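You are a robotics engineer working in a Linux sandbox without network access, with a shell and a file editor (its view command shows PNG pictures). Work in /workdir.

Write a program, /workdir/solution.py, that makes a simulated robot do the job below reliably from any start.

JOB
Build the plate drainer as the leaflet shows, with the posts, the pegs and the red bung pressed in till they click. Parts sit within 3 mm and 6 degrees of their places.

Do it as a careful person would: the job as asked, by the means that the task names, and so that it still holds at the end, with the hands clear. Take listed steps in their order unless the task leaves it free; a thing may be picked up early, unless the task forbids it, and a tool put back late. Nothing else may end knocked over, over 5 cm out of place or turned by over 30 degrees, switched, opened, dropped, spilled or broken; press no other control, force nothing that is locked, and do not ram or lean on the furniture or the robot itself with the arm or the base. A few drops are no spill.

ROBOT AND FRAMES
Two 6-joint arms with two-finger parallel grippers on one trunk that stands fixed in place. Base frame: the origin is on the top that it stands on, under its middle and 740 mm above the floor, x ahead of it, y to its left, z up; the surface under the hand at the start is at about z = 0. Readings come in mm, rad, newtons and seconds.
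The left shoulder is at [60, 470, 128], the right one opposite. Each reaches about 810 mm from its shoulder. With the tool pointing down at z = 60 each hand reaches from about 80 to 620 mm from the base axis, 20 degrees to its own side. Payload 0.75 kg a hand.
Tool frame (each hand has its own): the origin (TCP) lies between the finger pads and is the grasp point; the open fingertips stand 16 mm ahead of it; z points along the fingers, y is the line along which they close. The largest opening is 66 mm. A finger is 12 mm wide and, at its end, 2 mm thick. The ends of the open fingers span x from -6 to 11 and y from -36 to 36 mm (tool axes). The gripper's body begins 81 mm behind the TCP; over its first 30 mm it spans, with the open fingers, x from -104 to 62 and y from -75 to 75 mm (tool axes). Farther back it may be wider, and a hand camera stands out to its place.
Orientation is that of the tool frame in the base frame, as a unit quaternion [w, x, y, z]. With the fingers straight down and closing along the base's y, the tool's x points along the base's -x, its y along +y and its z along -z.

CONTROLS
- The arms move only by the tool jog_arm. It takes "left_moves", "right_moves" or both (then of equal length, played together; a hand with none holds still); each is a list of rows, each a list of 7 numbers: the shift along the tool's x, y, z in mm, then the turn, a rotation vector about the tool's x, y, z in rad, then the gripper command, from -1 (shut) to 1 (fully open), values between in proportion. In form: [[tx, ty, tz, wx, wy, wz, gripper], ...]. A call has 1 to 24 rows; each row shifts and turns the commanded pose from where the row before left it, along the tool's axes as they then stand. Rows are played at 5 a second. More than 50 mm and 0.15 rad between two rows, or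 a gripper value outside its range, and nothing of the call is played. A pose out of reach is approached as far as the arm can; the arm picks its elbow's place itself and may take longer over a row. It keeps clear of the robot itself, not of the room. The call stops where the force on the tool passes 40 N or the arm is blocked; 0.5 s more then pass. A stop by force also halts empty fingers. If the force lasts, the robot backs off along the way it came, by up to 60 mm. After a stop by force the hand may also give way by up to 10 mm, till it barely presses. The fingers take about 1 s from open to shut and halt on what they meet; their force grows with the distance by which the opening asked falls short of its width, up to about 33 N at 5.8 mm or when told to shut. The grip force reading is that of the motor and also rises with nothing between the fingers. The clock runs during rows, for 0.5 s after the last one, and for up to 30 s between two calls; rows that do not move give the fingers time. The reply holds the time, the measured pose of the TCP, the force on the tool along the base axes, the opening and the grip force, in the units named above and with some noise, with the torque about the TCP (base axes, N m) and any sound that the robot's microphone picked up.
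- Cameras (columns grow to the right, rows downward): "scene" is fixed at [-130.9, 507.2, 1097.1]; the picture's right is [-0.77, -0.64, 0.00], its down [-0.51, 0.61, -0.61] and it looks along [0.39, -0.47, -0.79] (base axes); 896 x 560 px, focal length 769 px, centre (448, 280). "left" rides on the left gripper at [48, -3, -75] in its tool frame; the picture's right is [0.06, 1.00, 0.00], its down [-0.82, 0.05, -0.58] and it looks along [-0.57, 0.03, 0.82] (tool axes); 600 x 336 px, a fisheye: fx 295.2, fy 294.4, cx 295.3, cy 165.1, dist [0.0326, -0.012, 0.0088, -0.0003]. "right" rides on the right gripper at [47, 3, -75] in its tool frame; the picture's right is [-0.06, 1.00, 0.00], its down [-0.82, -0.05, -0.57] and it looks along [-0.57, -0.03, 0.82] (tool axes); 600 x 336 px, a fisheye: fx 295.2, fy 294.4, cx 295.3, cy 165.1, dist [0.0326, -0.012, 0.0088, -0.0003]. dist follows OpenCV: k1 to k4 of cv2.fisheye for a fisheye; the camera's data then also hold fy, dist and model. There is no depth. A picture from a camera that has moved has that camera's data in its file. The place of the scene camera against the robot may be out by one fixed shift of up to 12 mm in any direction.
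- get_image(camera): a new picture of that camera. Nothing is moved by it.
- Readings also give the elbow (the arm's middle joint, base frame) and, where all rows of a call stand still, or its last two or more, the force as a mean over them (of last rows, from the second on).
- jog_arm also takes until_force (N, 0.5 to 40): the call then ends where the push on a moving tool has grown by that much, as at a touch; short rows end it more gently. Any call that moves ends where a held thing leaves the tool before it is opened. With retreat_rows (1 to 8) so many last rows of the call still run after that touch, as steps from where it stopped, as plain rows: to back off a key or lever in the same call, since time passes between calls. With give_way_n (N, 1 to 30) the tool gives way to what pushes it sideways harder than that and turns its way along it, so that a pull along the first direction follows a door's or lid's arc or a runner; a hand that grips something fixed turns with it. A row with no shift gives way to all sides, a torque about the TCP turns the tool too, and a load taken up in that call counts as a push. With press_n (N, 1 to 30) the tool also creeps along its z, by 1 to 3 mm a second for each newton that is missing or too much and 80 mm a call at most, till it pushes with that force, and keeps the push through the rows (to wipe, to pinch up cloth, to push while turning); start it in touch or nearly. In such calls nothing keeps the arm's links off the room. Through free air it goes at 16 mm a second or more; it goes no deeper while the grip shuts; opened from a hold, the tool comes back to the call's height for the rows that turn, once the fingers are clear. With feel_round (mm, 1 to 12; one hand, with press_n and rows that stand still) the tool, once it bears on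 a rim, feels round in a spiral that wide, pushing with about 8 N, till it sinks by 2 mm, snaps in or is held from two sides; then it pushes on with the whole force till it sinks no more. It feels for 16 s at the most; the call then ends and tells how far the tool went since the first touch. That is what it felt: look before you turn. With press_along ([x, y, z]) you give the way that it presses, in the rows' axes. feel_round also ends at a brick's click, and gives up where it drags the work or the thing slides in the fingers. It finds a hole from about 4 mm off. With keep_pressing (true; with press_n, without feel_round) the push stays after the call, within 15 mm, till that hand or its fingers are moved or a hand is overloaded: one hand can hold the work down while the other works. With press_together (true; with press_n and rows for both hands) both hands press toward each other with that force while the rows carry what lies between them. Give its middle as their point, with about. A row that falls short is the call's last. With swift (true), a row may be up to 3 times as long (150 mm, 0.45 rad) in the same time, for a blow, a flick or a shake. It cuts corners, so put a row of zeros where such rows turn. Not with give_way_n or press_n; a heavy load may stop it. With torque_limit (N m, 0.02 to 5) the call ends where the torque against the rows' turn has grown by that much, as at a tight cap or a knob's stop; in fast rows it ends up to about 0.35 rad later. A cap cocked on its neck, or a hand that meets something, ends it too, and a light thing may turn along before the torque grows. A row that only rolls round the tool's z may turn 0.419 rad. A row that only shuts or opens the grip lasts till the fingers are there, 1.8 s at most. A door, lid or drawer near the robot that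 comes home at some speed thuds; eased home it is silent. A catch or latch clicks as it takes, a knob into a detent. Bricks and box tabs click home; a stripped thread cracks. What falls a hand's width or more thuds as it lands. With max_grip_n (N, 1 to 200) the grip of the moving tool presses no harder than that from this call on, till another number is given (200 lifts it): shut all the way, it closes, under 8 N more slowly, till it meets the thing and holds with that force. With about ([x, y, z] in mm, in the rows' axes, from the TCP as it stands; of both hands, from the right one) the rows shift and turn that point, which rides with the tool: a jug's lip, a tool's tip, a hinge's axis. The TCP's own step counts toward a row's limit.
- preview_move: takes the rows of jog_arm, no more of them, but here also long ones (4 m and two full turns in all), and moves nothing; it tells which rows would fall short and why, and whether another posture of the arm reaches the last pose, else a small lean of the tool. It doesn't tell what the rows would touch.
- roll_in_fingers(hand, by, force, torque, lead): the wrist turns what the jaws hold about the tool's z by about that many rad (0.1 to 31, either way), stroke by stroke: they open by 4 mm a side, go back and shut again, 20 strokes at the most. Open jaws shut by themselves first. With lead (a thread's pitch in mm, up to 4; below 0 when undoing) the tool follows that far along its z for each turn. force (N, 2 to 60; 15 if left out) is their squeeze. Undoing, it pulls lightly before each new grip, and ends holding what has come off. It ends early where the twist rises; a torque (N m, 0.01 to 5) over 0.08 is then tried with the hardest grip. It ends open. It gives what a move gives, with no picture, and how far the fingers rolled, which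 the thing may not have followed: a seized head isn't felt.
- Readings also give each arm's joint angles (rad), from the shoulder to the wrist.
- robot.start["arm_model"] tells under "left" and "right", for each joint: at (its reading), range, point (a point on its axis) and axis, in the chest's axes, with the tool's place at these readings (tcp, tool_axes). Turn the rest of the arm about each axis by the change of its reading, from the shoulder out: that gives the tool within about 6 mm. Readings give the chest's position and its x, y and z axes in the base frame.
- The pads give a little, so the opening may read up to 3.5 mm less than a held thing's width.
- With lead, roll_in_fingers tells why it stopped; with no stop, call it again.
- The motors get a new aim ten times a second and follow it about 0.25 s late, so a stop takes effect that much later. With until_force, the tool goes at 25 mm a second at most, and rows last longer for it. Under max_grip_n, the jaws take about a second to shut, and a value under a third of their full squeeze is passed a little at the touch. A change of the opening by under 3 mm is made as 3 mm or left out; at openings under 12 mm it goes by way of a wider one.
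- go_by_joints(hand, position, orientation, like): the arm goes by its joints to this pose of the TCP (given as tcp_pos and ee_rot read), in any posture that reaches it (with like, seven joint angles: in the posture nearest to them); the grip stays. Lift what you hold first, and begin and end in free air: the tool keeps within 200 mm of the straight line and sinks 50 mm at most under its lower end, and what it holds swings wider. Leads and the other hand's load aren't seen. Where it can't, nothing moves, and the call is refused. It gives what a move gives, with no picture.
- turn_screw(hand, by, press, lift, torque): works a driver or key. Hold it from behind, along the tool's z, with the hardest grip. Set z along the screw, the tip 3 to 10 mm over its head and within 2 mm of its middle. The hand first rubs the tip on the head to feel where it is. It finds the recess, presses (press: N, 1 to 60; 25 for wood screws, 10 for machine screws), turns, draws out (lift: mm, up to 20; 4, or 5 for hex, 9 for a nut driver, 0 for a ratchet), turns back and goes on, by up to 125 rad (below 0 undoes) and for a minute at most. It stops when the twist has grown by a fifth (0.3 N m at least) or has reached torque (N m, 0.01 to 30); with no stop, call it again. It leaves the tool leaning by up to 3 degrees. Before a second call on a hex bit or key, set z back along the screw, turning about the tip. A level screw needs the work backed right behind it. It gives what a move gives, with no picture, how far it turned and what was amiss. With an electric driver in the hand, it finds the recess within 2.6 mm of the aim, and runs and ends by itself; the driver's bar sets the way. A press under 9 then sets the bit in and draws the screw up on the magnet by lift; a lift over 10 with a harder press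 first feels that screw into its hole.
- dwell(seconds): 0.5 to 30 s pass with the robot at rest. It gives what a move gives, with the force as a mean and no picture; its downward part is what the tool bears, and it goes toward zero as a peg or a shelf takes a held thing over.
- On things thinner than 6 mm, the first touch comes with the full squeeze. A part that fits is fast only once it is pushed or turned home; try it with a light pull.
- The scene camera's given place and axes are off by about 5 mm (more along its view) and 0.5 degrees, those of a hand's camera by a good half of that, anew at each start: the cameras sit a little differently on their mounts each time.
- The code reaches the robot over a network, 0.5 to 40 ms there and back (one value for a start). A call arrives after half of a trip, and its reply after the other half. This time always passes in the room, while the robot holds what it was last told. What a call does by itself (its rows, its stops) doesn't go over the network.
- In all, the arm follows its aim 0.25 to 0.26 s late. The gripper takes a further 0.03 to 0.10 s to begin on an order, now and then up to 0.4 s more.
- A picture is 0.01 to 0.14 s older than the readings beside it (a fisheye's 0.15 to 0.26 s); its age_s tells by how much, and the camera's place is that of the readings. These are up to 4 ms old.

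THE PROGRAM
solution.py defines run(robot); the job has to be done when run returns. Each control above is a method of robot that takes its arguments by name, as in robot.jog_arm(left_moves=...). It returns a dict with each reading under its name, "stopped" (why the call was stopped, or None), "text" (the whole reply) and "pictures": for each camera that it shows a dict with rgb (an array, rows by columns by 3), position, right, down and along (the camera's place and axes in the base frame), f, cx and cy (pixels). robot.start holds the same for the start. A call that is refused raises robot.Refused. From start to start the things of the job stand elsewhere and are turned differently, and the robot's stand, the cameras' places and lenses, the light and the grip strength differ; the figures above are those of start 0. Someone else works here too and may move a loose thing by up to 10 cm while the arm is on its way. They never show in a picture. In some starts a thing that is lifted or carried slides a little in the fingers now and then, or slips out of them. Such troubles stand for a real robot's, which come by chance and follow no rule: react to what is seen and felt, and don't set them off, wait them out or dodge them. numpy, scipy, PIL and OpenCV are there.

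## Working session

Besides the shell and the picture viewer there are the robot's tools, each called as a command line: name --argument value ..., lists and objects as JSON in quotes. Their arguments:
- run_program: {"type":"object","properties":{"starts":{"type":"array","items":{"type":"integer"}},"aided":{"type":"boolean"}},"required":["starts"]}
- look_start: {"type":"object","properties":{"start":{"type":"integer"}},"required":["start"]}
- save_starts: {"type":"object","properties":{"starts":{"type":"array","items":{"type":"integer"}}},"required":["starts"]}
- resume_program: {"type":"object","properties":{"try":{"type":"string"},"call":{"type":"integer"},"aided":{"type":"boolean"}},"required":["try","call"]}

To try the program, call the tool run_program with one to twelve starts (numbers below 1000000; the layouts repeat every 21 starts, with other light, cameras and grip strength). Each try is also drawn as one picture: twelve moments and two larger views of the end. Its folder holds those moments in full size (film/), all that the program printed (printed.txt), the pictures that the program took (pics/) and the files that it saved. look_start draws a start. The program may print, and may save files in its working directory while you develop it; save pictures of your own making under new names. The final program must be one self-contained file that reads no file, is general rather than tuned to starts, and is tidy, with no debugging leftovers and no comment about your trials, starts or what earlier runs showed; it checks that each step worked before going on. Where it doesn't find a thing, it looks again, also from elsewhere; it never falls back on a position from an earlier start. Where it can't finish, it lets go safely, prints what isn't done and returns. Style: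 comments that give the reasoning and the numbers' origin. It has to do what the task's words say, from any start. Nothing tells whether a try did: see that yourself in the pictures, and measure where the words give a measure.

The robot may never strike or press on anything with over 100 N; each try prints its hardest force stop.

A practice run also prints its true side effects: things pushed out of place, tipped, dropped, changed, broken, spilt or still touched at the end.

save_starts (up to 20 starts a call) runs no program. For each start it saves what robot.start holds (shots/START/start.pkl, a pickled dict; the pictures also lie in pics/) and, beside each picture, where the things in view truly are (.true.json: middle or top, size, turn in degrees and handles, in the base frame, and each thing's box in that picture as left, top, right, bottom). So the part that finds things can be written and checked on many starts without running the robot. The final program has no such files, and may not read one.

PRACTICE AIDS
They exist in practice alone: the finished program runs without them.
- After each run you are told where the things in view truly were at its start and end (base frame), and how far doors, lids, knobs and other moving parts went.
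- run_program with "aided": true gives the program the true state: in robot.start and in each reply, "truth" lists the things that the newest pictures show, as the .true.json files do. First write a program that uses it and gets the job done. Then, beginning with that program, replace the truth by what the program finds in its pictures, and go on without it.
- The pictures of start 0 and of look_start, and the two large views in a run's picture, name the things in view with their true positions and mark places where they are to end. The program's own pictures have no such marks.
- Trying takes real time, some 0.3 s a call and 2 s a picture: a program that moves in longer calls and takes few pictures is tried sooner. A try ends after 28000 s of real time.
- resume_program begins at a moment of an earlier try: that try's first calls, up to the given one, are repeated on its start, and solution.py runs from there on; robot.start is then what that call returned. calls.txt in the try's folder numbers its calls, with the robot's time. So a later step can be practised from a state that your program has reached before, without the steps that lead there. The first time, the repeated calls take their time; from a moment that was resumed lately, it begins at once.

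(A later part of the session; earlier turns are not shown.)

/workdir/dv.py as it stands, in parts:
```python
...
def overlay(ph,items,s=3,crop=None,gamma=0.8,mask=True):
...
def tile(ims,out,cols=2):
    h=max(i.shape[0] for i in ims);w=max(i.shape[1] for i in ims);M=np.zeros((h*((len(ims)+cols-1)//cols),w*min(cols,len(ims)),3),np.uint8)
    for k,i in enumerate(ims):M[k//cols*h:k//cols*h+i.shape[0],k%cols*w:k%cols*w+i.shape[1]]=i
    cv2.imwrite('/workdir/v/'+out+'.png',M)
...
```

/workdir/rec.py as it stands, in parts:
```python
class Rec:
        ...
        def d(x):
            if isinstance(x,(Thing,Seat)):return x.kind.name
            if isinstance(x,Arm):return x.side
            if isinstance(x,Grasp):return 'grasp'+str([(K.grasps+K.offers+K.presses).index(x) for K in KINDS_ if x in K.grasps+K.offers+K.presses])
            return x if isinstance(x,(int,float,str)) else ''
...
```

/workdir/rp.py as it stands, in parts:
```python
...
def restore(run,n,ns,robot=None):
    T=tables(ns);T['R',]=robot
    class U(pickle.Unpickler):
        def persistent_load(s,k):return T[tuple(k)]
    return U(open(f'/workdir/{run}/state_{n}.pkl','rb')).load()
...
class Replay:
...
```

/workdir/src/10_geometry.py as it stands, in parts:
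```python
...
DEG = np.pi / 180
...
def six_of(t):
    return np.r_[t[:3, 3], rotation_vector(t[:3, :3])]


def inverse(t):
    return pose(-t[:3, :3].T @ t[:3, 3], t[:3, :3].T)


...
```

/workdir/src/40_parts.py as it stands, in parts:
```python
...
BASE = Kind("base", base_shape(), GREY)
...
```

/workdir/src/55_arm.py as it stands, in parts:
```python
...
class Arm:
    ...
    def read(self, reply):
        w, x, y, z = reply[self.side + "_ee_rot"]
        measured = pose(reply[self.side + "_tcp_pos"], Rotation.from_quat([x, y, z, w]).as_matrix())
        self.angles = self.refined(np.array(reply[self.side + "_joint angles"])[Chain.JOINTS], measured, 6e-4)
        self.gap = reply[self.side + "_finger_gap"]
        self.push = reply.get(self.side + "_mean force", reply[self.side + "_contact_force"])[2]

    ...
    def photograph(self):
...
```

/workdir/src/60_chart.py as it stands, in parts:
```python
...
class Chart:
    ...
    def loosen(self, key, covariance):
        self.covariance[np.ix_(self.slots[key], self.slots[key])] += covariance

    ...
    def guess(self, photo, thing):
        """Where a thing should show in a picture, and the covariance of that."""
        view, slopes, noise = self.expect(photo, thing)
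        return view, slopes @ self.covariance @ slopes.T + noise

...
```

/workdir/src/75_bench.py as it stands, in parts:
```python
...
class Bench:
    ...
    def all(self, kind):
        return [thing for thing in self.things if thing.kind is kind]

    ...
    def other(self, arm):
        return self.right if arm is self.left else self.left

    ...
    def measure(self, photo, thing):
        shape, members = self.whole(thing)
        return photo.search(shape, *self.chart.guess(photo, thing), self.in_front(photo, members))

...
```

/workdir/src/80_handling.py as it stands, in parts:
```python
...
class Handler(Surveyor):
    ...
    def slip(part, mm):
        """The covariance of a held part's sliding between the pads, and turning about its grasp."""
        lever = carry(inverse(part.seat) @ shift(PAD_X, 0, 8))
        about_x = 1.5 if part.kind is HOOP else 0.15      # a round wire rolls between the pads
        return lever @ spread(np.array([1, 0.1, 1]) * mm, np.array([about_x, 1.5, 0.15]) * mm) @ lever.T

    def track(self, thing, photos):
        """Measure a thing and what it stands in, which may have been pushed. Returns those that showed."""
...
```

```bash
cd /workdir; python3 ov.py w=600 runs/017_start84 235 238 240 244 246 248 250 252 254 | head; cat src/20_shape.py | sed -n 1,190p
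```

```text
# ---------------------------------------------------------------------------------------------
# Shapes: the edges of a thing that a camera can follow, and the solids that hide other edges.
# ---------------------------------------------------------------------------------------------

# A cue weighs red, green and blue so that the thing comes out higher than what lies behind it.
ANY, BRIGHT, DARK, BLUISH, REDDISH, GREENISH, TEALISH, YELLOWISH = range(8)
CUES = unit([(0, 0, 0), (1, 1, 1), (-1, -1, -1), (-1, 0, 1), (2, -1.5, -0.5), (-1.4, 2, -0.6), (-2, 1, 1),
             (0.7, 1.3, -2)])


class Shape:
    """Sample points on the edges of a rigid thing, in its own frame.

    A sharp edge has a tangent and the normals of its two faces. The outline of a round bar is
    kept as a point on the axis with a signed radius, since it moves with the viewpoint.
    """

    def __init__(self):
        self.samples = np.zeros((0, 14))    # point, tangent, two normals, radius, cue
        self.bars = np.zeros((0, 7))        # solid cylinders: two ends, radius
        self.boxes = np.zeros((0, 6))       # solid boxes: lowest and highest corner

    def add(self, points, tangent, face_a, face_b, radius, cue):
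        rows = np.zeros((len(points), 14))
        rows[:, :3], rows[:, 3:6] = points, unit(tangent)
        rows[:, 6:9], rows[:, 9:12] = unit(face_a), unit(face_b)
        rows[:, 12], rows[:, 13] = radius, cue
        self.samples = np.vstack([self.samples, rows])

    @staticmethod
    def between(a, b, step):
        a, b = np.asarray(a, float), np.asarray(b, float)
        count = max(1, int(round(np.linalg.norm(b - a) / step)))
        return a + np.outer((np.arange(count) + 0.5) / count, b - a), b - a

    def line(self, a, b, face_a, face_b, cue, step=5.0):
        self.add(*self.between(a, b, step), face_a, face_b, 0, cue)

    def outline(self, a, b, radius, cue, step=4.0):
        for sign in (1, -1):
            self.add(*self.between(a, b, step), Z, Z, sign * radius, cue)

    def ring(self, centre, radius, face_a, face_b, cue, count=16, keep=None):
        """A level circle; the faces' normals are given as (outward, upward)."""
        angles = (np.arange(count) + 0.5) * 2 * np.pi / count
        out = np.c_[np.cos(angles), np.sin(angles), np.zeros(count)]
        if keep is not None:
            out = out[keep(out)]
        self.add(np.asarray(centre) + radius * out, np.cross(Z, out), face_a[0] * out + face_a[1] * Z,
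                 face_b[0] * out + face_b[1] * Z, 0, cue)

    def frame(self, half_x, half_y, z, face, sign, cue, centre=(0, 0), step=5.0):
        """A level rectangle between a face with normal `face` and walls that look out or in."""
        middle = np.r_[centre, z]
        for out, along, far, long in ((X, Y, half_x, half_y), (Y, X, half_y, half_x)):
            for side in (1, -1):
                at = middle + side * far * out
                self.line(at - (long - 1) * along, at + (long - 1) * along, face, sign * side * out, cue, step)

    def upright_edges(self, half_x, half_y, low, high, cue, centre=(0, 0)):
        for a in (1, -1):
            for b in (1, -1):
                foot = np.r_[centre, 0] + (a * half_x, b * half_y, 0)
                self.line(foot + low * Z, foot + high * Z, a * X, b * Y, cue)

    def box(self, half_x, half_y, low, high, cue, centre=(0, 0), step=5.0):
        self.frame(half_x, half_y, high, Z, 1, cue, centre, step)
        self.frame(half_x, half_y, low, -Z, 1, cue, centre, step)
        self.upright_edges(half_x, half_y, low + 1, high - 1, cue, centre)
        self.solid_box(np.r_[centre, low] - (half_x, half_y, 0), np.r_[centre, high] + (half_x, half_y, 0))

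    def drum(self, radius, low, high, cue, ends=(1, 1), step=4.0):
        """An upright cylinder; `ends` tells whether its lower and upper rims are free edges."""
        self.outline((low + 0.5) * Z, (high - 0.5) * Z, radius, cue, step)
        for z, way, free in ((low, -1, ends[0]), (high, 1, ends[1])):
            if free:
                self.ring(z * Z, radius, (0, way), (1, 0), cue, 20 if radius > 5 else 12)
        self.solid_bar(low * Z, high * Z, radius)

    def solid_bar(self, a, b, radius):
        self.bars = np.vstack([self.bars, np.r_[a, b, radius]])

    def solid_box(self, low, high):
        self.boxes = np.vstack([self.boxes, np.r_[low, high]])

    def solid_walls(self, half_x, half_y, thick, top, centre=(0, 0)):
        x, y = centre
        for side in (1, -1):
            xs = sorted((x + side * half_x, x + side * (half_x - thick)))
            ys = sorted((y + side * half_y, y + side * (half_y - thick)))
            self.solid_box((xs[0], y - half_y, 0), (xs[1], y + half_y, top))
            self.solid_box((x - half_x, ys[0], 0), (x + half_x, ys[1], top))

    def plus(self, other, place):
        """This shape with another one added, which may be turned by right angles only."""
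        samples, bars, result = other.samples.copy(), other.bars.copy(), Shape()
        samples[:, :3] = moved(place, samples[:, :3])
        for i in (3, 6, 9):
            samples[:, i:i + 3] = samples[:, i:i + 3] @ place[:3, :3].T
        bars[:, :3], bars[:, 3:6] = moved(place, bars[:, :3]), moved(place, bars[:, 3:6])
        corners = np.sort(moved(place, other.boxes.reshape(-1, 2, 3)), axis=1)
        result.samples, result.bars = np.vstack([self.samples, samples]), np.vstack([self.bars, bars])
        result.boxes = np.vstack([self.boxes, corners.reshape(-1, 6)])
        return result

    @cached_property
    def bounds(self):
        """The lowest and the highest corner of a box round the solids."""
        ends, radii = self.bars[:, :6].reshape(-1, 3), np.repeat(self.bars[:, 6:], 2, 0) * (1, 1, 0)
        corners = np.vstack([self.boxes.reshape(-1, 3), ends - radii, ends + radii])
        return np.array([corners.min(0), corners.max(0)])

    @cached_property
    def middle(self):
        return self.bounds.mean(0)

    @cached_property
    def radius(self):
        return np.linalg.norm(self.bounds[1] - self.middle)

    @cached_property
    def balls(self):
        """Balls (x, y, z, radius) along the edges, about 8 mm apart, to stand for a carried thing."""
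        balls = np.c_[self.samples[:, :3], abs(self.samples[:, 12]) + 1e-3]
        balls = balls[np.argsort(-balls[:, 3])]
        return balls[np.unique(np.round(balls[:, :3] / 8), axis=0, return_index=True)[1]]

    def gap(self, balls, enough):
        """The least distance from some balls to the solids; anything over `enough` is as good."""
        outside = np.maximum(np.maximum(self.bounds[0] - balls[:, :3], balls[:, :3] - self.bounds[1]), 0)
        balls = balls[np.sqrt(dots(outside, outside)) - balls[:, 3] < enough]
        if not len(balls):
            return enough
        centres = balls[:, None, :3]
        outside = np.maximum(np.maximum(self.boxes[:, :3] - centres, centres - self.boxes[:, 3:]), 0)
        axis, off = self.bars[:, 3:6] - self.bars[:, :3], centres - (self.bars[:, 3:6] + self.bars[:, :3]) / 2
        along = dots(off, unit(axis))
        beside = np.sqrt(np.maximum(dots(off, off) - along ** 2, 0)) - self.bars[:, 6]
        beyond = abs(along) - np.linalg.norm(axis, axis=1) / 2
        gaps = np.hstack([np.sqrt(dots(outside, outside)), np.hypot(np.maximum(beside, 0), np.maximum(beyond, 0))])
        return min(enough, (gaps - balls[:, 3:]).min())

    def facing(self, eye):
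        """The edges turned to an eye: points, tangents, a way to the side the cue favours, cues
        and the samples' numbers."""
        point, tangent, face_a, face_b = (self.samples[:, i:i + 3].copy() for i in (0, 3, 6, 9))
        radius, cue = self.samples[:, 12], self.samples[:, 13].astype(int)
        sight = unit(eye - point)
        to_a, to_b = dots(face_a, sight), dots(face_b, sight)
        side = -(face_a + face_b)
        keep = np.maximum(to_a, to_b) > 0.12
        # Where both faces show, the one that looks upward is the brighter: the light is overhead.
        crease = np.minimum(to_a, to_b) > 0.05
        rise = face_a[:, 2] - face_b[:, 2]
        side[crease] = (np.sign(rise + 1e-6)[:, None] * (face_a - face_b))[crease]
        round_ = radius != 0
        cue = np.where(crease & ~round_, np.where(abs(rise) > 0.4, BRIGHT, ANY), cue)
        across = np.cross(tangent, sight)
        out = unit(across) * np.sign(radius)[:, None]
        point += out * abs(radius)[:, None]
        side[round_] = -out[round_]
        keep = np.where(round_, True, keep) & (np.linalg.norm(across, axis=1) > 0.07)
        return point[keep], tangent[keep], side[keep], cue[keep], np.flatnonzero(keep)

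    def hides(self, eye, points, grow, slack):
        """Which points lie more than `slack` behind one of the solids, grown by `grow`."""
        length = np.linalg.norm(points - eye, axis=1)[:, None]
        ray = (points - eye) / length
        hidden = np.zeros(len(points), bool)
        with np.errstate(divide="ignore", invalid="ignore"):
            if len(self.boxes):
                a = (self.boxes[:, :3] - grow - eye) / ray[:, None]
                b = (self.boxes[:, 3:] + grow - eye) / ray[:, None]
                enter, leave = np.minimum(a, b).max(2), np.maximum(a, b).min(2)
                hidden |= ((enter < leave) & (leave > 0) & (enter < length - slack)).any(1)
            if len(self.bars):
                axis = self.bars[:, 3:6] - self.bars[:, :3]
                long = np.linalg.norm(axis, axis=1)
                axis, start = axis / long[:, None], eye - self.bars[:, :3]
                climb, height = ray @ axis.T, dots(start, axis)
                square, mixed = 1 - climb ** 2, ray @ start.T - climb * height
                rest = dots(start, start) - height ** 2 - (self.bars[:, 6] + grow) ** 2
                root = np.sqrt(mixed ** 2 - square * rest)
                a, b = (-grow - height) / climb, (long + grow - height) / climb
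                enter = np.maximum((-mixed - root) / square, np.minimum(a, b))
                leave = np.minimum((-mixed + root) / square, np.maximum(a, b))
                hidden |= ((enter < leave) & (leave > 0) & (enter < length - slack)).any(1)
        return hidden
```

View /workdir/v/a.png

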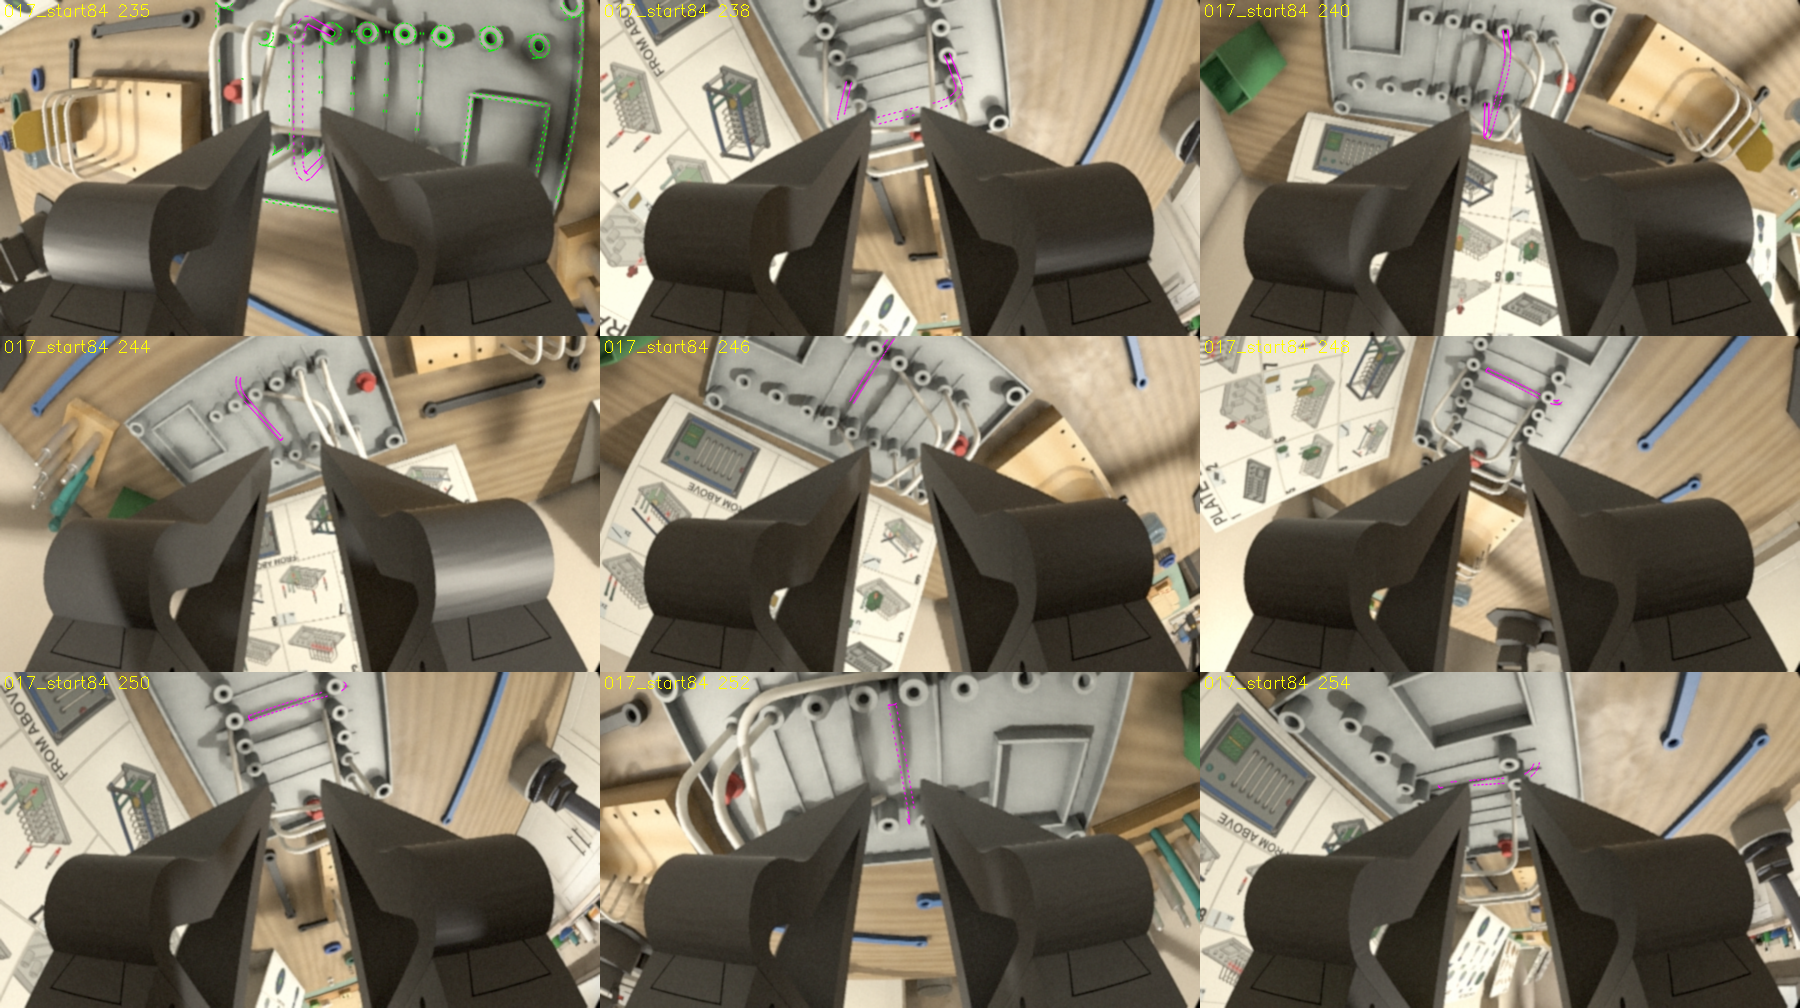

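```bash
cd /workdir; python3 ov.py w=600 runs/017_start84 c=250,0,400,90 176 187 191 207 215 231 c=200,0,380,170 175 214 230 | head
```

```text
(no output)
```

View /workdir/v/a.png

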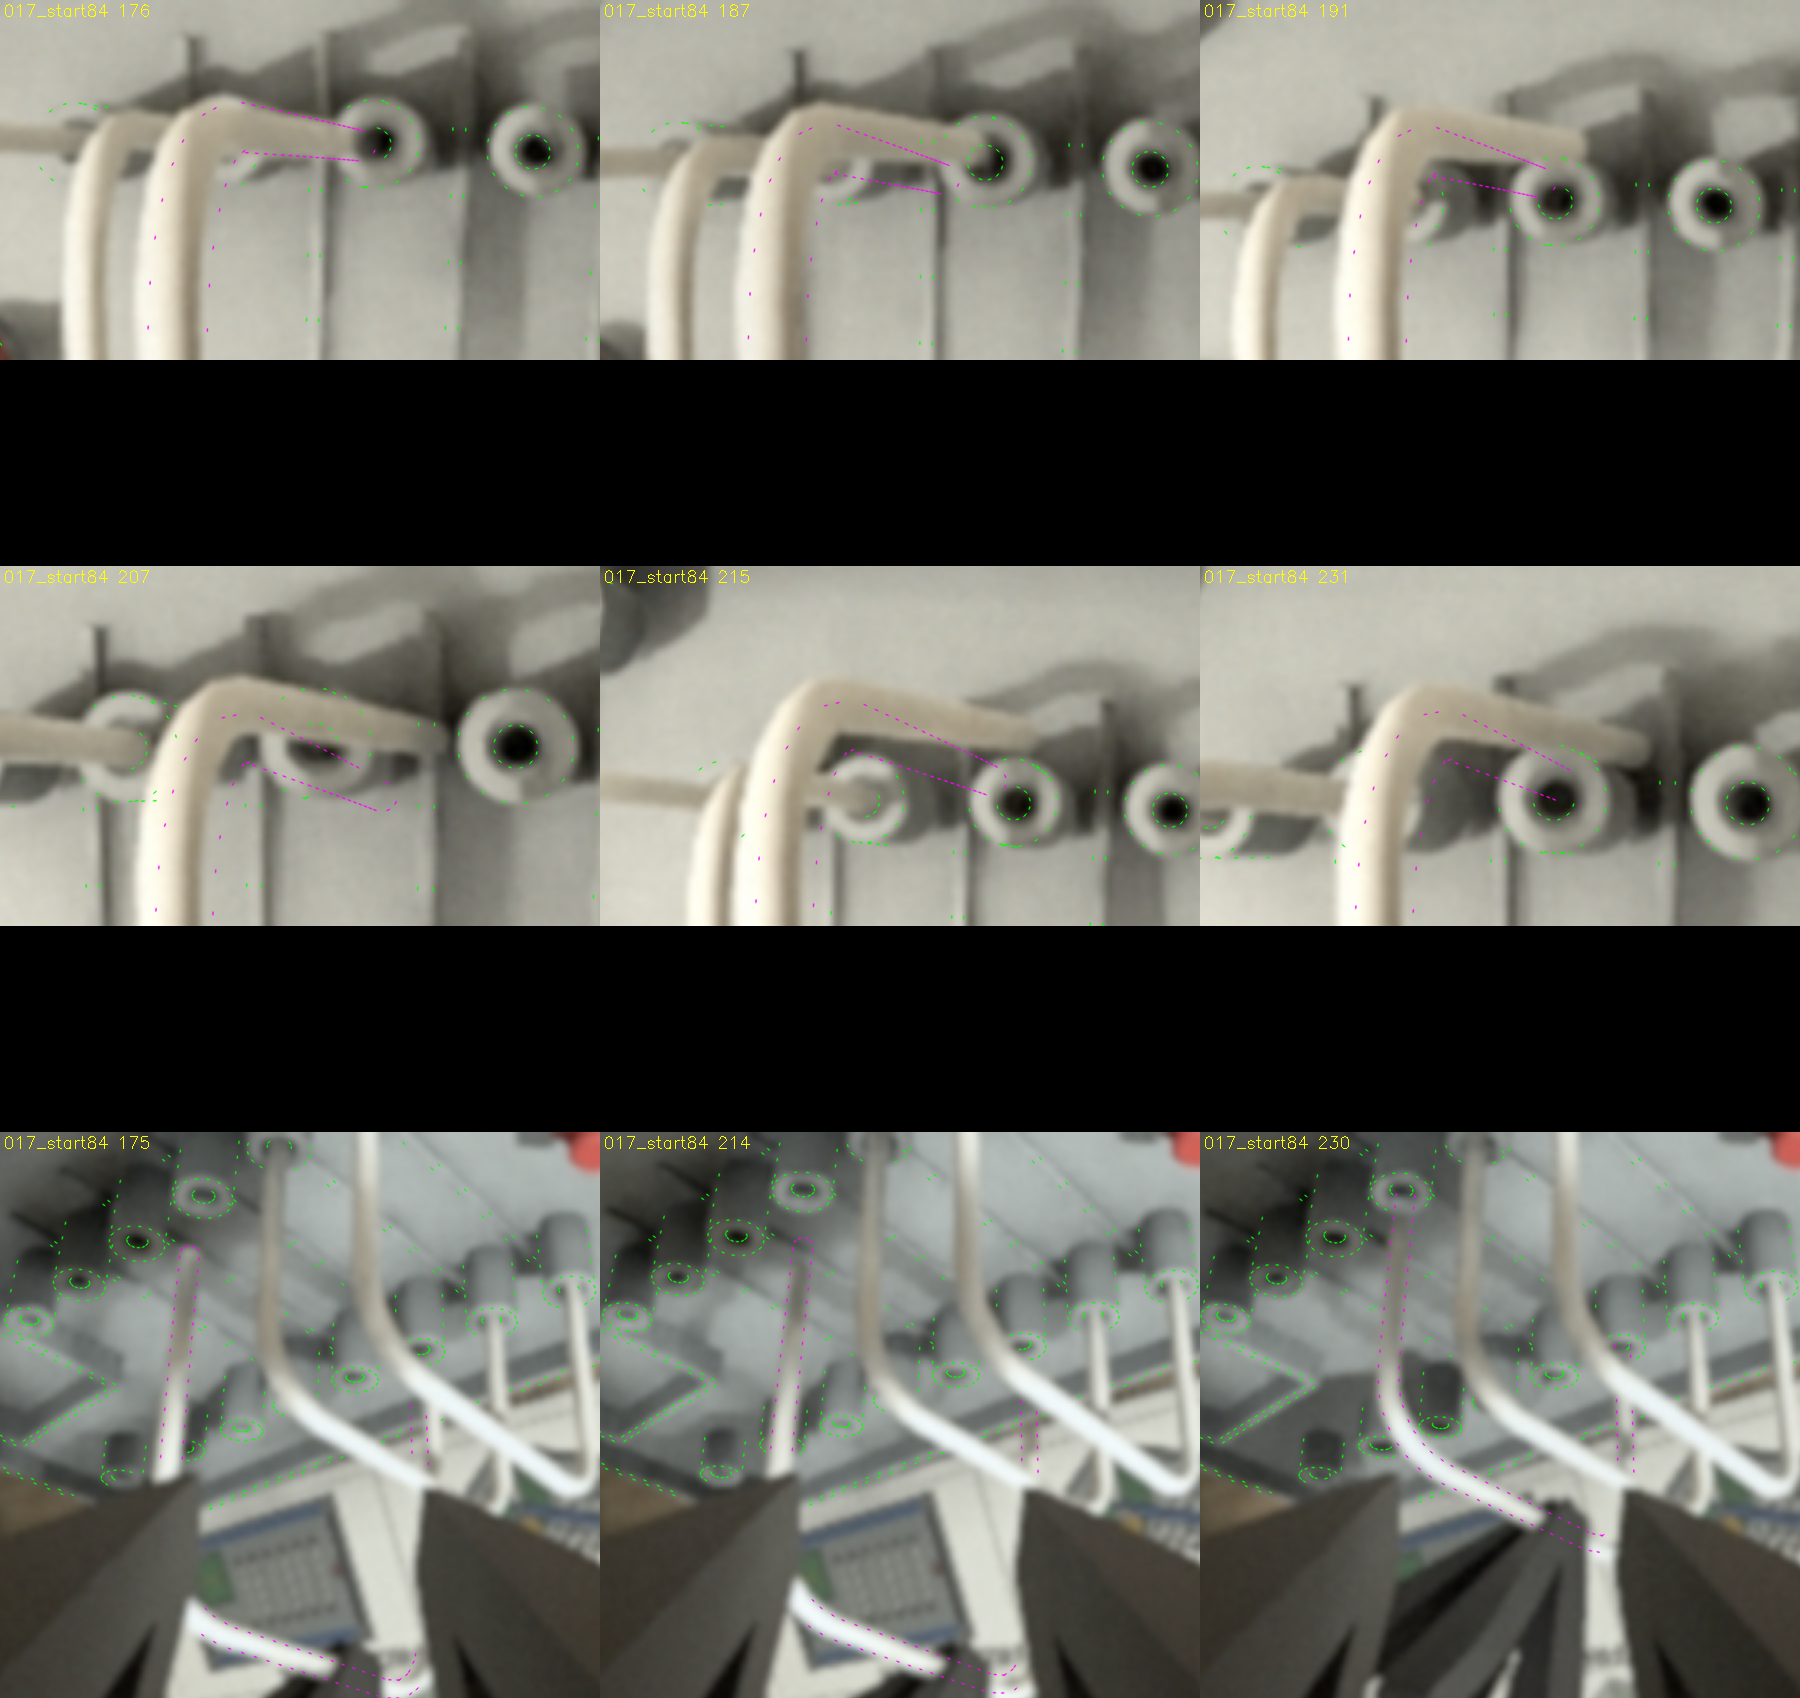

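```bash
cd /workdir; python3 rp.py runs/017_start84 175 186 190 206 214 230 234 2>&1 | tail -3; cat src/55_arm.py
```

```text
saved 230
saved 234
real 50 rss 185 cpu 50
# ---------------------------------------------------------------------------------------------
# An arm: its kinematics, the errors of these, and moves that allow for the joints' friction.
# ---------------------------------------------------------------------------------------------

class Trouble(Exception):
    """A step did not work out; the caller may try it another way."""


class Missing(Trouble):
    """A thing was looked for everywhere in vain."""


class Chain:
    """The arm as robot.start describes it: six revolute joints."""

    JOINTS = [0, 1, 3, 4, 5, 6]     # the third entry of the readings is no joint

    def __init__(self, start, side):
        model, chest = start["arm_model"][side], pose(start["chest position"])
        self.home, self.limits = np.array(model["at"])[self.JOINTS], np.array(model["range"])[self.JOINTS]
        self.axes = unit(np.array(model["axis"])[self.JOINTS])
        self.points = moved(chest, np.array(model["point"])[self.JOINTS])
        self.tool = chest @ pose(model["tcp"], Rotation.from_matrix(np.transpose(model["tool_axes"])).as_matrix())
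        self.twists = np.zeros((6, 4, 4))
        self.twists[:, :3, :3], self.twists[:, :3, 3] = cross(np.eye(3), self.axes[:, None]), cross(self.points, self.axes)
        self.squares = self.twists @ self.twists

    def forward(self, angles):
        """The tool's pose, and each joint's axis and a point on it, by Rodrigues' formula."""
        turn = (angles - self.home)[:, None, None]
        links = IDENTITY + np.sin(turn) * self.twists + (1 - np.cos(turn)) * self.squares
        for i in range(1, 6):
            links[i] = links[i - 1] @ links[i]
        turned = links[:, :3, :3]
        return links[5] @ self.tool, dots(turned, self.axes[:, None]), dots(turned, self.points[:, None]) + links[:, :3, 3]

    def slopes(self, angles):
        """The tool's pose and its Jacobian."""
        tool, axes, points = self.forward(angles)
        return tool, jacobian(tool, axes, points)


def jacobian(tool, axes, points):
    """How each joint shifts and turns the tool, in base axes."""
    return np.concatenate([cross(axes, tool[:3, 3] - points), axes], 1).T


def pose_error(goal, now):
    return np.concatenate([goal[:3, 3] - now[:3, 3], cv2.Rodrigues(goal[:3, :3] @ now[:3, :3].T)[0].ravel()])


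def blend(a, b, share):
    error = pose_error(b, a) * share
    return pose(a[:3, 3] + error[:3], rotation(error[3:]) @ a[:3, :3])


class HandPhoto(Photo):
    def __init__(self, picture, arm):
        super().__init__(picture)
        self.arm, self.angles = arm, arm.angles.copy()

    @property
    def camera(self):
        return self.arm.true_pose(self.angles) @ self.arm.mount


class Arm:
    # What the readings don't know, as standard deviations: where the arm's foot stands, the
    # joints' zeros, the gripper's seat on the wrist, and the sag of shoulder, elbow and wrist.
    ERRORS = np.r_[[5] * 3, [0.6 * DEG] * 3, np.array([3, 3, 3, 4, 4, 4]) * DEG, [0.7] * 3, [0.4 * DEG] * 3,
                   [0.5 * DEG] * 3]
    # How far a joint's command must lead it before it moves (rad), from small reversing steps.
    SLACK = np.array([1.8, 11.5, 5.5, 1.6, 2.5, 1.8]) * 1e-3
    # With a straighter elbow, friction alone reads as 40 N and stops the move.
    STRAIGHTEST = 0.5
    # Torque (N mm) for each rad that a joint lags, from pressing on the table.
    STIFFNESS = np.array([260, 260, 260, 40, 40, 40]) * 1e3
    # Rows of balls along the upper arm's outer half and along the forearm, as shares of their ends.
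    LINKS = np.vstack([np.linspace((0.5, 0.5, 0, 0), (0, 1, 0, 0), 4), np.linspace((0, 0, 1, 0), (0, 0, 0, 1), 8)])

    def __init__(self, robot, side):
        self.robot, self.side, self.chain = robot, side, Chain(robot.start, side)
        self.errors = np.zeros(len(self.ERRORS))
        self.opening, self.clicked, self.grasp, self.last_photo, self.wood = OPEN, False, None, None, None
        self.read(robot.start)
        self.command, self.way = self.angles.copy(), np.zeros(6)
        self.given_mount = self.mount = inverse(self.chain.tool) @ camera_pose(robot.start["pictures"][side])

    def refined(self, angles, measured, rounding):
        """Joint angles that square rounded ones with the tool's measured pose."""
        tool, slopes = self.chain.slopes(angles)
        weighed = slopes.T / np.array([0.12] * 3 + [1e-3] * 3) ** 2
        return angles + np.linalg.solve(weighed @ slopes + np.eye(6) / rounding ** 2, weighed @ pose_error(measured, tool))

    def read(self, reply):
        w, x, y, z = reply[self.side + "_ee_rot"]
        measured = pose(reply[self.side + "_tcp_pos"], Rotation.from_quat([x, y, z, w]).as_matrix())
        self.angles = self.refined(np.array(reply[self.side + "_joint angles"])[Chain.JOINTS], measured, 6e-4)
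        self.gap = reply[self.side + "_finger_gap"]
        self.push = reply.get(self.side + "_mean force", reply[self.side + "_contact_force"])[2]

    def true_frames(self, angles, errors):
        """As Chain.forward, with the errors allowed for."""
        tool, axes, points = self.chain.forward(angles)
        # Sag grows with how far the hand stands out from a joint, here in units of 400 mm.
        out = tool[:3, 3] - 100 * tool[:3, 2] - points
        levers = (out[:, 0] * axes[:, 1] - out[:, 1] * axes[:, 0]) / 400
        bent = angles + errors[6:12]
        bent[[1, 2, 4]] += errors[18:] * levers[[1, 2, 4]]
        tool, axes, points = self.chain.forward(bent)
        foot = nudge(errors[:6])
        foot[:3, 3] += self.chain.points[0] - foot[:3, :3] @ self.chain.points[0]
        return foot @ tool @ nudge(errors[12:18]), axes @ foot[:3, :3].T, moved(foot, points)

    def true_pose(self, angles):
        return self.true_frames(angles, self.errors)[0]

    def error_slopes(self, angles):
        """How each error nudges the tool, in the tool's frame."""
        back, steps = inverse(self.true_pose(angles)), self.errors + 1e-4 * np.eye(len(self.errors))
        return np.transpose([pose_error(back @ self.true_frames(angles, errors)[0], IDENTITY) for errors in steps]) / 1e-4

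    @property
    def place(self):
        return self.true_pose(self.angles)

    def balls(self, angles, in_hand):
        """Balls that fill the arm's links, followed by those given in the tool's frame."""
        tool, axes, points = self.true_frames(angles, self.errors)
        shoulder, elbow, wrist = points[[1, 2, 4]]
        # The upper arm is an L, 300 mm up and 60 mm ahead, with the elbow's motor in its corner.
        corner = shoulder + rotation(-axes[1] * np.arctan(60 / 300)) @ (elbow - shoulder) * 0.98
        links = self.LINKS @ [[*shoulder, 30], [*corner, 50], [*elbow, 46], [*wrist, 32]]
        return np.concatenate([links, moved_balls(tool, in_hand)])

    def posture(self, goal):
        """Joint angles for a tool pose, elbow up and wrist unflipped, by the nominal geometry."""
        shoulder, elbow, wrist = self.chain.points[[1, 2, 4]]
        upper, fore = np.linalg.norm(elbow - shoulder), np.linalg.norm(wrist - elbow)
        out = goal[:3, 3] - goal[:3, 2] * np.linalg.norm(self.chain.tool[:3, 3] - wrist) - shoulder
        far = np.linalg.norm(out)
        if not 150 < far < upper + fore - 2:
            return None

        def arm_angles(v):
            d = np.linalg.norm(v)
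            rise = np.arcsin(v[2] / d) + np.arccos((upper ** 2 + d ** 2 - fore ** 2) / (2 * upper * d))
            bend = np.arccos((d ** 2 - upper ** 2 - fore ** 2) / (2 * upper * fore))
            return np.array([np.arctan2(v[1], v[0]) * self.chain.axes[0, 2], -rise, bend])

        angles = self.chain.home.copy()
        angles[:3] += arm_angles(out) - arm_angles(wrist - shoulder)
        angles[3:5] = 0, self.chain.home[4]
        _, axes, points = self.chain.forward(angles)
        forearm = unit(points[4] - points[2])
        under = np.cross(axes[4], forearm)
        level = self.chain.home[4] - np.arccos(unit(wrist - elbow) @ self.chain.tool[:3, 2])
        angles[3] = np.arctan2(np.cross(under, goal[:3, 2]) @ axes[3], under @ goal[:3, 2])
        angles[4] = level + np.arccos(np.clip(forearm @ goal[:3, 2], -1, 1))
        tool, axes, _ = self.chain.forward(angles)
        angles[5] = wrap(angles[5] + np.arctan2(np.cross(tool[:3, 0], goal[:3, 0]) @ axes[5], tool[:3, 0] @ goal[:3, 0]))
        return angles

    def solve(self, goal, seed=None):
        """Joint readings at which the tool truly stands at a pose, or None if it is out of reach."""
        angles = self.posture(goal) if seed is None else seed.copy()
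        if angles is None:
            return None
        for _ in range(12):
            frames = self.true_frames(angles, self.errors)
            error = pose_error(goal, frames[0])
            if abs(error[:3]).max() < 0.1 and abs(error[3:]).max() < 5e-4:
                return angles
            step = np.linalg.solve(jacobian(*frames) + 1e-9 * np.eye(6), error)
            angles += step / max(1, abs(step).max() / 0.4)
        return None

    def ease(self, angles):
        """How far (rad) a posture is from the joints' ends, a straight elbow and a straight wrist."""
        if angles is None:
            return -1.0
        ends = np.minimum(angles - self.chain.limits[:, 0], self.chain.limits[:, 1] - angles).min()
        return min(ends - 0.1, angles[2] - self.STRAIGHTEST, angles[4] - 0.25)

    def play(self, commands, **options):
        """Send joint commands as rows of jog_arm, one row each."""
        grip = float(np.clip(2 * self.opening / OPEN - 1, -1, 1))
        for first in range(0, len(commands), 24):
            rows, here = [], self.chain.forward(self.command)[0]
            for command in commands[first:first + 24]:
                there = self.chain.forward(command)[0]
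                rows.append([*six_of(inverse(here) @ there).tolist(), grip])
                here, self.command = there, command.copy()
            reply = self.robot.jog_arm(**{self.side + "_moves": rows}, **options)
            self.read(reply)
            self.clicked |= "snap" in reply["text"]
            if reply["stopped"]:
                self.command, self.way = self.angles.copy(), np.zeros(6)
                raise Trouble(f"the {self.side} arm {reply['stopped']}")

    def rows_between(self, first, last, speed):
        """Even steps of the joints that jog_arm accepts: 50 mm and 0.15 rad a row, five a second."""
        count = 1
        while True:
            steps = np.linspace(first, last, count + 1)
            poses = [self.chain.forward(step)[0] for step in steps]
            moves = np.array([pose_error(b, a) for a, b in zip(poses, poses[1:])])
            excess = max(np.linalg.norm(moves[:, :3], axis=1).max() / min(48, speed / 5 + 15),
                         np.linalg.norm(moves[:, 3:], axis=1).max() / 0.145, abs(steps[1] - first).max() / 0.2)
            if excess <= 1:
                return list(steps[1:])
            count = max(count + 1, int(count * excess))

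    def lag(self, angles, way):
        """How far the commands lead the joints, which came to a posture going up (1) or down (-1)."""
        tool, _, points = self.chain.forward(angles)
        # The shoulder's friction and sag grow with how far out it holds the hand.
        lever = np.hypot(*(tool[:2, 3] - 100 * tool[:2, 2] - points[1, :2])) / 400
        lag = way * self.SLACK
        lag[1] = (lag[1] - 0.018) * lever + 0.012
        return lag

    def follow(self, path, speed=200.0):
        """Run through joint postures. Each command leads by the slack in the way its joint goes."""
        before, commands = self.angles.copy(), []
        here, command, way = self.angles.copy(), self.command.copy(), np.zeros(6)
        for posture in path:
            going = abs(posture - here) > 6e-4
            way[going], here[going] = np.sign(posture - here)[going], posture[going]
            goal = np.where(going, posture + self.lag(posture, way), command)
            rows = self.rows_between(command, goal, speed)
            # The motors lag by a good row, so a long run rests for one lest it cut the next corner.
            commands += rows + [goal] * (len(rows) > 1)
            command = goal
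        self.play(commands + [command] * (len(rows) == 1))
        # Rows are only steps, so the true command is unknown: infer it from where the joints rest.
        slid = (way != 0) & (abs(self.angles - before) > 1.5e-3)
        self.way[slid] = way[slid]
        in_band = np.clip(self.command, *(self.angles + self.lag(self.angles, np.full(6, w)) for w in (-1, 1)))
        inferred = np.where(slid, self.angles + self.lag(self.angles, self.way), in_band)
        # Stick and slip scatter the joints by about 4 mrad, and that much is not to be learnt from.
        self.command = inferred + np.clip(0.4 * (self.command - inferred), -0.003, 0.003)

    def line(self, goals, speed=200.0, start=None):
        """The postures along straight lines through tool poses, a row's time apart."""
        angles = self.angles if start is None else start
        here, path = self.true_pose(angles), []
        for goal in goals:
            error = pose_error(goal, here)
            count = int(np.ceil(max(np.linalg.norm(error[:3]) / (speed / 5), np.linalg.norm(error[3:]) / 0.12, 0.1)))
            for i in range(count):
                angles = self.solve(blend(here, goal, (i + 1) / count), angles)
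                if self.ease(angles) < -0.09:
                    raise Trouble(f"a way is out of the {self.side} arm's reach")
                path.append(angles)
            here = goal
        return path

    def go(self, *goals, speed=200.0):
        self.follow(self.line(goals, speed), speed)

    def creep(self, goal, points):
        """A small step to a pose that puts the given points of the tool's frame first, tilt last."""
        place, slopes = self.place, self.chain.slopes(self.angles + self.errors[6:12])[1]
        weights, levers = np.array([3.0, 3.0, 1.2]), moved(place, points) - place[:3, 3]
        rows = [weights[:, None] * (slopes[:3] + np.cross(slopes[3:].T, lever).T) for lever in levers]
        rows = np.vstack(rows + [80 * slopes[3:]])
        wanted = np.r_[(weights * (moved(goal, points) - moved(place, points))).ravel(), 80 * pose_error(goal, place)[3:]]
        damping = np.full(6, 20.0)
        step = np.linalg.solve(rows.T @ rows + np.diag(damping ** 2), rows.T @ wanted)
        # The shoulder jumps by some 8 mrad when it turns back, so it is not asked for less.
        if step[1] * self.way[1] < 0 and abs(step[1]) < 0.008:
            damping[1] = 1e5
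            step = np.linalg.solve(rows.T @ rows + np.diag(damping ** 2), rows.T @ wanted)
        self.follow([self.angles + step], 50)

    def prime(self, goal):
        """Have the shoulder turn back now, if a pose needs that, and not in the middle of fine work."""
        angles = self.solve(goal, self.angles)
        if angles is not None and (angles - self.angles)[1] * self.way[1] <= 0:
            self.follow([self.angles + np.sign(angles - self.angles) * (0, 0.005, 0, 0, 0, 0)], 50)

    def bear_down(self, reference, more):
        """Push down harder by so many newtons, with the tool kept over a reference pose.

        Merely aiming deeper would swing the tool forward, since the wrist follows its command
        while shoulder and elbow lag. So each joint is led by the torque that it has to add.
        """
        slopes, astray = self.chain.slopes(self.angles)[1], pose_error(reference, self.place) * (1, 1, 0, 1, 1, 1)
        command = self.command + 0.5 * np.linalg.solve(slopes, astray) - more * slopes[2] / self.STIFFNESS
        self.play(self.rows_between(self.command, command, 40) + [command] * 2)

    def open_to(self, opening, **options):
        self.opening = opening
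        self.play([self.command] * 2, **options)

    def photograph(self):
        picture = self.robot.get_image(camera=self.side)["pictures"][self.side]
        # A resting arm creeps toward its command, so the picture's own pose is the newest reading.
        self.angles = self.refined(self.angles, camera_pose(picture) @ inverse(self.given_mount), 3e-3)
        photo = HandPhoto(picture, self)
        for body in FINGER_BODIES:
            for side in (1, -1):
                photo.cover(moved(inverse(self.mount), (body + self.gap / 2 * Y) * (1, side, 1)), 3)
        if self.wood is None:
            # An arm's first picture is mostly table, and nearly all the rest is bluer than that.
            tints = photo.tints[photo.clear > 0]
            blueness = np.percentile(tints[:, 0], 25)
            self.wood = blueness, np.median(tints[abs(tints[:, 0] - blueness) < 0.05, 1])
        self.last_photo = photo
        return photo

    def imagine(self, angles):
        """A stand-in for the picture that another posture would give: same lens, same fingers."""
        photo = copy.copy(self.last_photo)
        photo.angles = angles
        return photo

    def find_fingers(self):
        """The camera sits some millimetres off its given place: measure that on the fingertips."""
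        photo = Photo(self.robot.start["pictures"][self.side])
        fit = photo.search(finger_outline(self.gap), inverse(self.mount), spread(2.5, 0.4), tries=1500)
        if fit.support > 0.6:
            self.mount = inverse(fit.place)


def camera_pose(picture):
    axes = np.transpose([picture["right"], picture["down"], picture["along"]])
    return pose(picture["position"], Rotation.from_matrix(axes).as_matrix())
```

```bash
cd /workdir; cat > hs.py <<'E'
import sys,re,glob,numpy as np
rows=[]
for f in sorted(glob.glob('runs/01[57]*/trace.txt')):
    L=open(f).read().split('\n');side=None;state=None;cur=[]
    for l in L:
        if l.startswith('> pick'):side=l.split()[2][0];kind=l.split()[3]
        if l.startswith('> '):state=l.split()[1] if l.split()[1] in('fit','shows_in','inspect','pick','confirm','hunt','install') else state
        if l.startswith('< shows_in'):state='fit'
        m=re.match(r'\s+\[(\d+)\] (\w) hoop n=(\d+) s=([\d.]+)',l)
        if m and state in('fit','shows_in','inspect'):rows.append((state,m[2]==side,int(m[3]),float(m[4])))
for st in('fit','shows_in','inspect'):
    for own in(True,False):
        a=np.array([r[2:] for r in rows if r[0]==st and r[1]==own]);print(st,'own' if own else 'watch',len(a),'n',np.percentile(a[:,0],[5,25,50,75]),'s',np.percentile(a[:,1],[2,5,10,25,50,75,95]).round(2))
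E
python3 hs.py
```

```text
fit own 227 n [65.3 81.  83.  86. ] s [0.36 0.41 0.48 0.57 0.64 0.69 0.74]
fit watch 232 n [ 60.  70.  91. 113.] s [0.46 0.53 0.56 0.61 0.67 0.72 0.8 ]
shows_in own 48 n [68.35 71.   72.5  75.  ] s [0.42 0.54 0.61 0.65 0.69 0.73 0.78]
shows_in watch 129 n [60. 75. 84. 90.] s [0.48 0.56 0.61 0.67 0.72 0.75 0.83]
inspect own 118 n [ 93.85  97.   101.   108.  ] s [0.48 0.54 0.56 0.59 0.66 0.7  0.75]
inspect watch 118 n [ 70.    89.25  99.   105.  ] s [0.5  0.61 0.63 0.68 0.72 0.77 0.84]
```

```bash
cd /workdir; cat > t20.py <<'E'
import dv,rp
from dv import *
run='runs/017_start84'
ims=[]
for n in (175,186,190,206,214,230):
    R=rp.Replay('/workdir/'+run,at=n-1);B=rp.restore(run,n,vars(dv),R)
    part=[t for t in B.things if t.holder in B.arms][0];arm=part.holder
    photos=[B.other(arm).photograph(),arm.photograph()];base=B.all(BASE)[0];B.track(base,photos)
    C=B.chart.covariance.copy()
    for mm in(1,5,10):
        B.chart.covariance=C.copy();B.chart.loosen(part,B.slip(part,mm))
        for ph in photos:
            g,d=B.chart.guess(ph,part);f=B.measure(ph,part);e=six_of(inverse(g)@f.place);print(n,mm,ph.arm.side,f.count,round(f.support,2),e[:3],e[3:]/DEG)
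        if mm==5:ims.append(overlay(ph,[(part.kind.shape,f.place)],3,(230,0,430,270),mask=False))
tile(ims,'a',3)
E
python3 t20.py
```

```text
175 1 left 74 0.65 [-2.53  0.82 -0.06] [-0.38  1.84  0.29]
175 1 right 86 0.6 [-0.5   0.84  0.52] [0.07 0.51 1.38]
175 5 left 75 0.65 [-3.06  0.46 -0.13] [-0.76  1.86 -0.03]
175 5 right 86 0.61 [-0.68  0.8   0.58] [0.04 0.6  1.48]
175 10 left 74 0.66 [ 5.77  5.86 -1.18] [ 2.47 -3.54  1.43]
175 10 right 87 0.58 [-0.69  0.78 -0.38] [0.07 0.76 1.57]
186 1 left 79 0.72 [ 2.31  5.63 -0.66] [ 2.65 -1.29  1.23]
186 1 right 86 0.53 [-2.19  0.34  0.43] [-0.11  1.21  0.05]
186 5 left 79 0.71 [ 2.37  5.64 -0.67] [ 2.65 -1.3   1.32]
186 5 right 85 0.55 [-2.44  0.31  0.16] [-0.13  1.38  0.28]
186 10 left 78 0.72 [ 2.28  5.52 -0.64] [ 2.49 -1.19  1.33]
186 10 right 85 0.52 [-1.61  0.18 -4.96] [-0.07  1.75  0.1 ]
190 1 left 75 0.65 [ 0.74  0.81 -0.1 ] [ 0.35 -0.48  0.13]
190 1 right 87 0.56 [ 3.01 -4.59 -0.61] [-2.42 -1.55  0.02]
190 5 left 75 0.66 [ 1.03  1.1  -0.06] [ 0.46 -0.63  0.02]
190 5 right 78 0.65 [ 3.31 -4.72  0.89] [-2.67 -2.48  1.41]
190 10 left 76 0.66 [1.18 1.37 0.01] [ 0.49 -0.66 -0.19]
190 10 right 83 0.64 [-5.45 -5.31  0.54] [-3.31  3.08  1.29]
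206 1 left 81 0.5 [1.76 2.67 1.53] [ 0.67 -1.54  0.76]
206 1 right 74 0.52 [ 0.22 -2.84 -0.02] [-1.56  0.03 -0.1 ]
206 5 left 85 0.55 [-6.59  7.73  1.31] [4.64 4.04 0.42]
206 5 right 73 0.42 [ 3.73 -0.24  0.49] [-0.07 -2.24  0.59]
206 10 left 82 0.57 [-7.81  5.68  1.81] [3.2  4.86 0.74]
206 10 right 73 0.43 [ 3.87 -1.08  0.75] [-0.84 -2.36  0.48]
214 1 left 73 0.59 [-0.86 -1.24  0.24] [-0.35  0.56 -0.08]
214 1 right 86 0.53 [-0.4  -7.72 -1.62] [-4.17  0.3  -1.41]
214 5 left 75 0.59 [-1.62 -1.87  0.31] [-0.55  1.04  0.14]
214 5 right 86 0.58 [-2.9  -7.9   0.65] [-4.98  0.87 -2.16]
214 10 left 82 0.6 [-7.58 -4.95  1.51] [-3.38  4.21 -2.39]
214 10 right 85 0.58 [ 1.52 -8.36 -4.  ] [-4.6  -1.06 -1.68]
230 1 left 77 0.59 [0.2  2.3  0.53] [ 1.   -0.19  0.58]
230 1 right 76 0.37 [ 0.66 -0.95  0.31] [ 0.34 -0.5   0.52]
230 5 left 77 0.59 [-0.09  2.46  0.55] [1.16 0.06 0.71]
230 5 right 81 0.5 [ 1.49 -6.43  0.43] [-4.18 -0.75 -0.33]
230 10 left 75 0.63 [-1.13  1.27  0.89] [0.35 0.78 0.88]
230 10 right 50 0.62 [16.11 -4.08  4.36] [ -4.87 -10.84   2.05]
```

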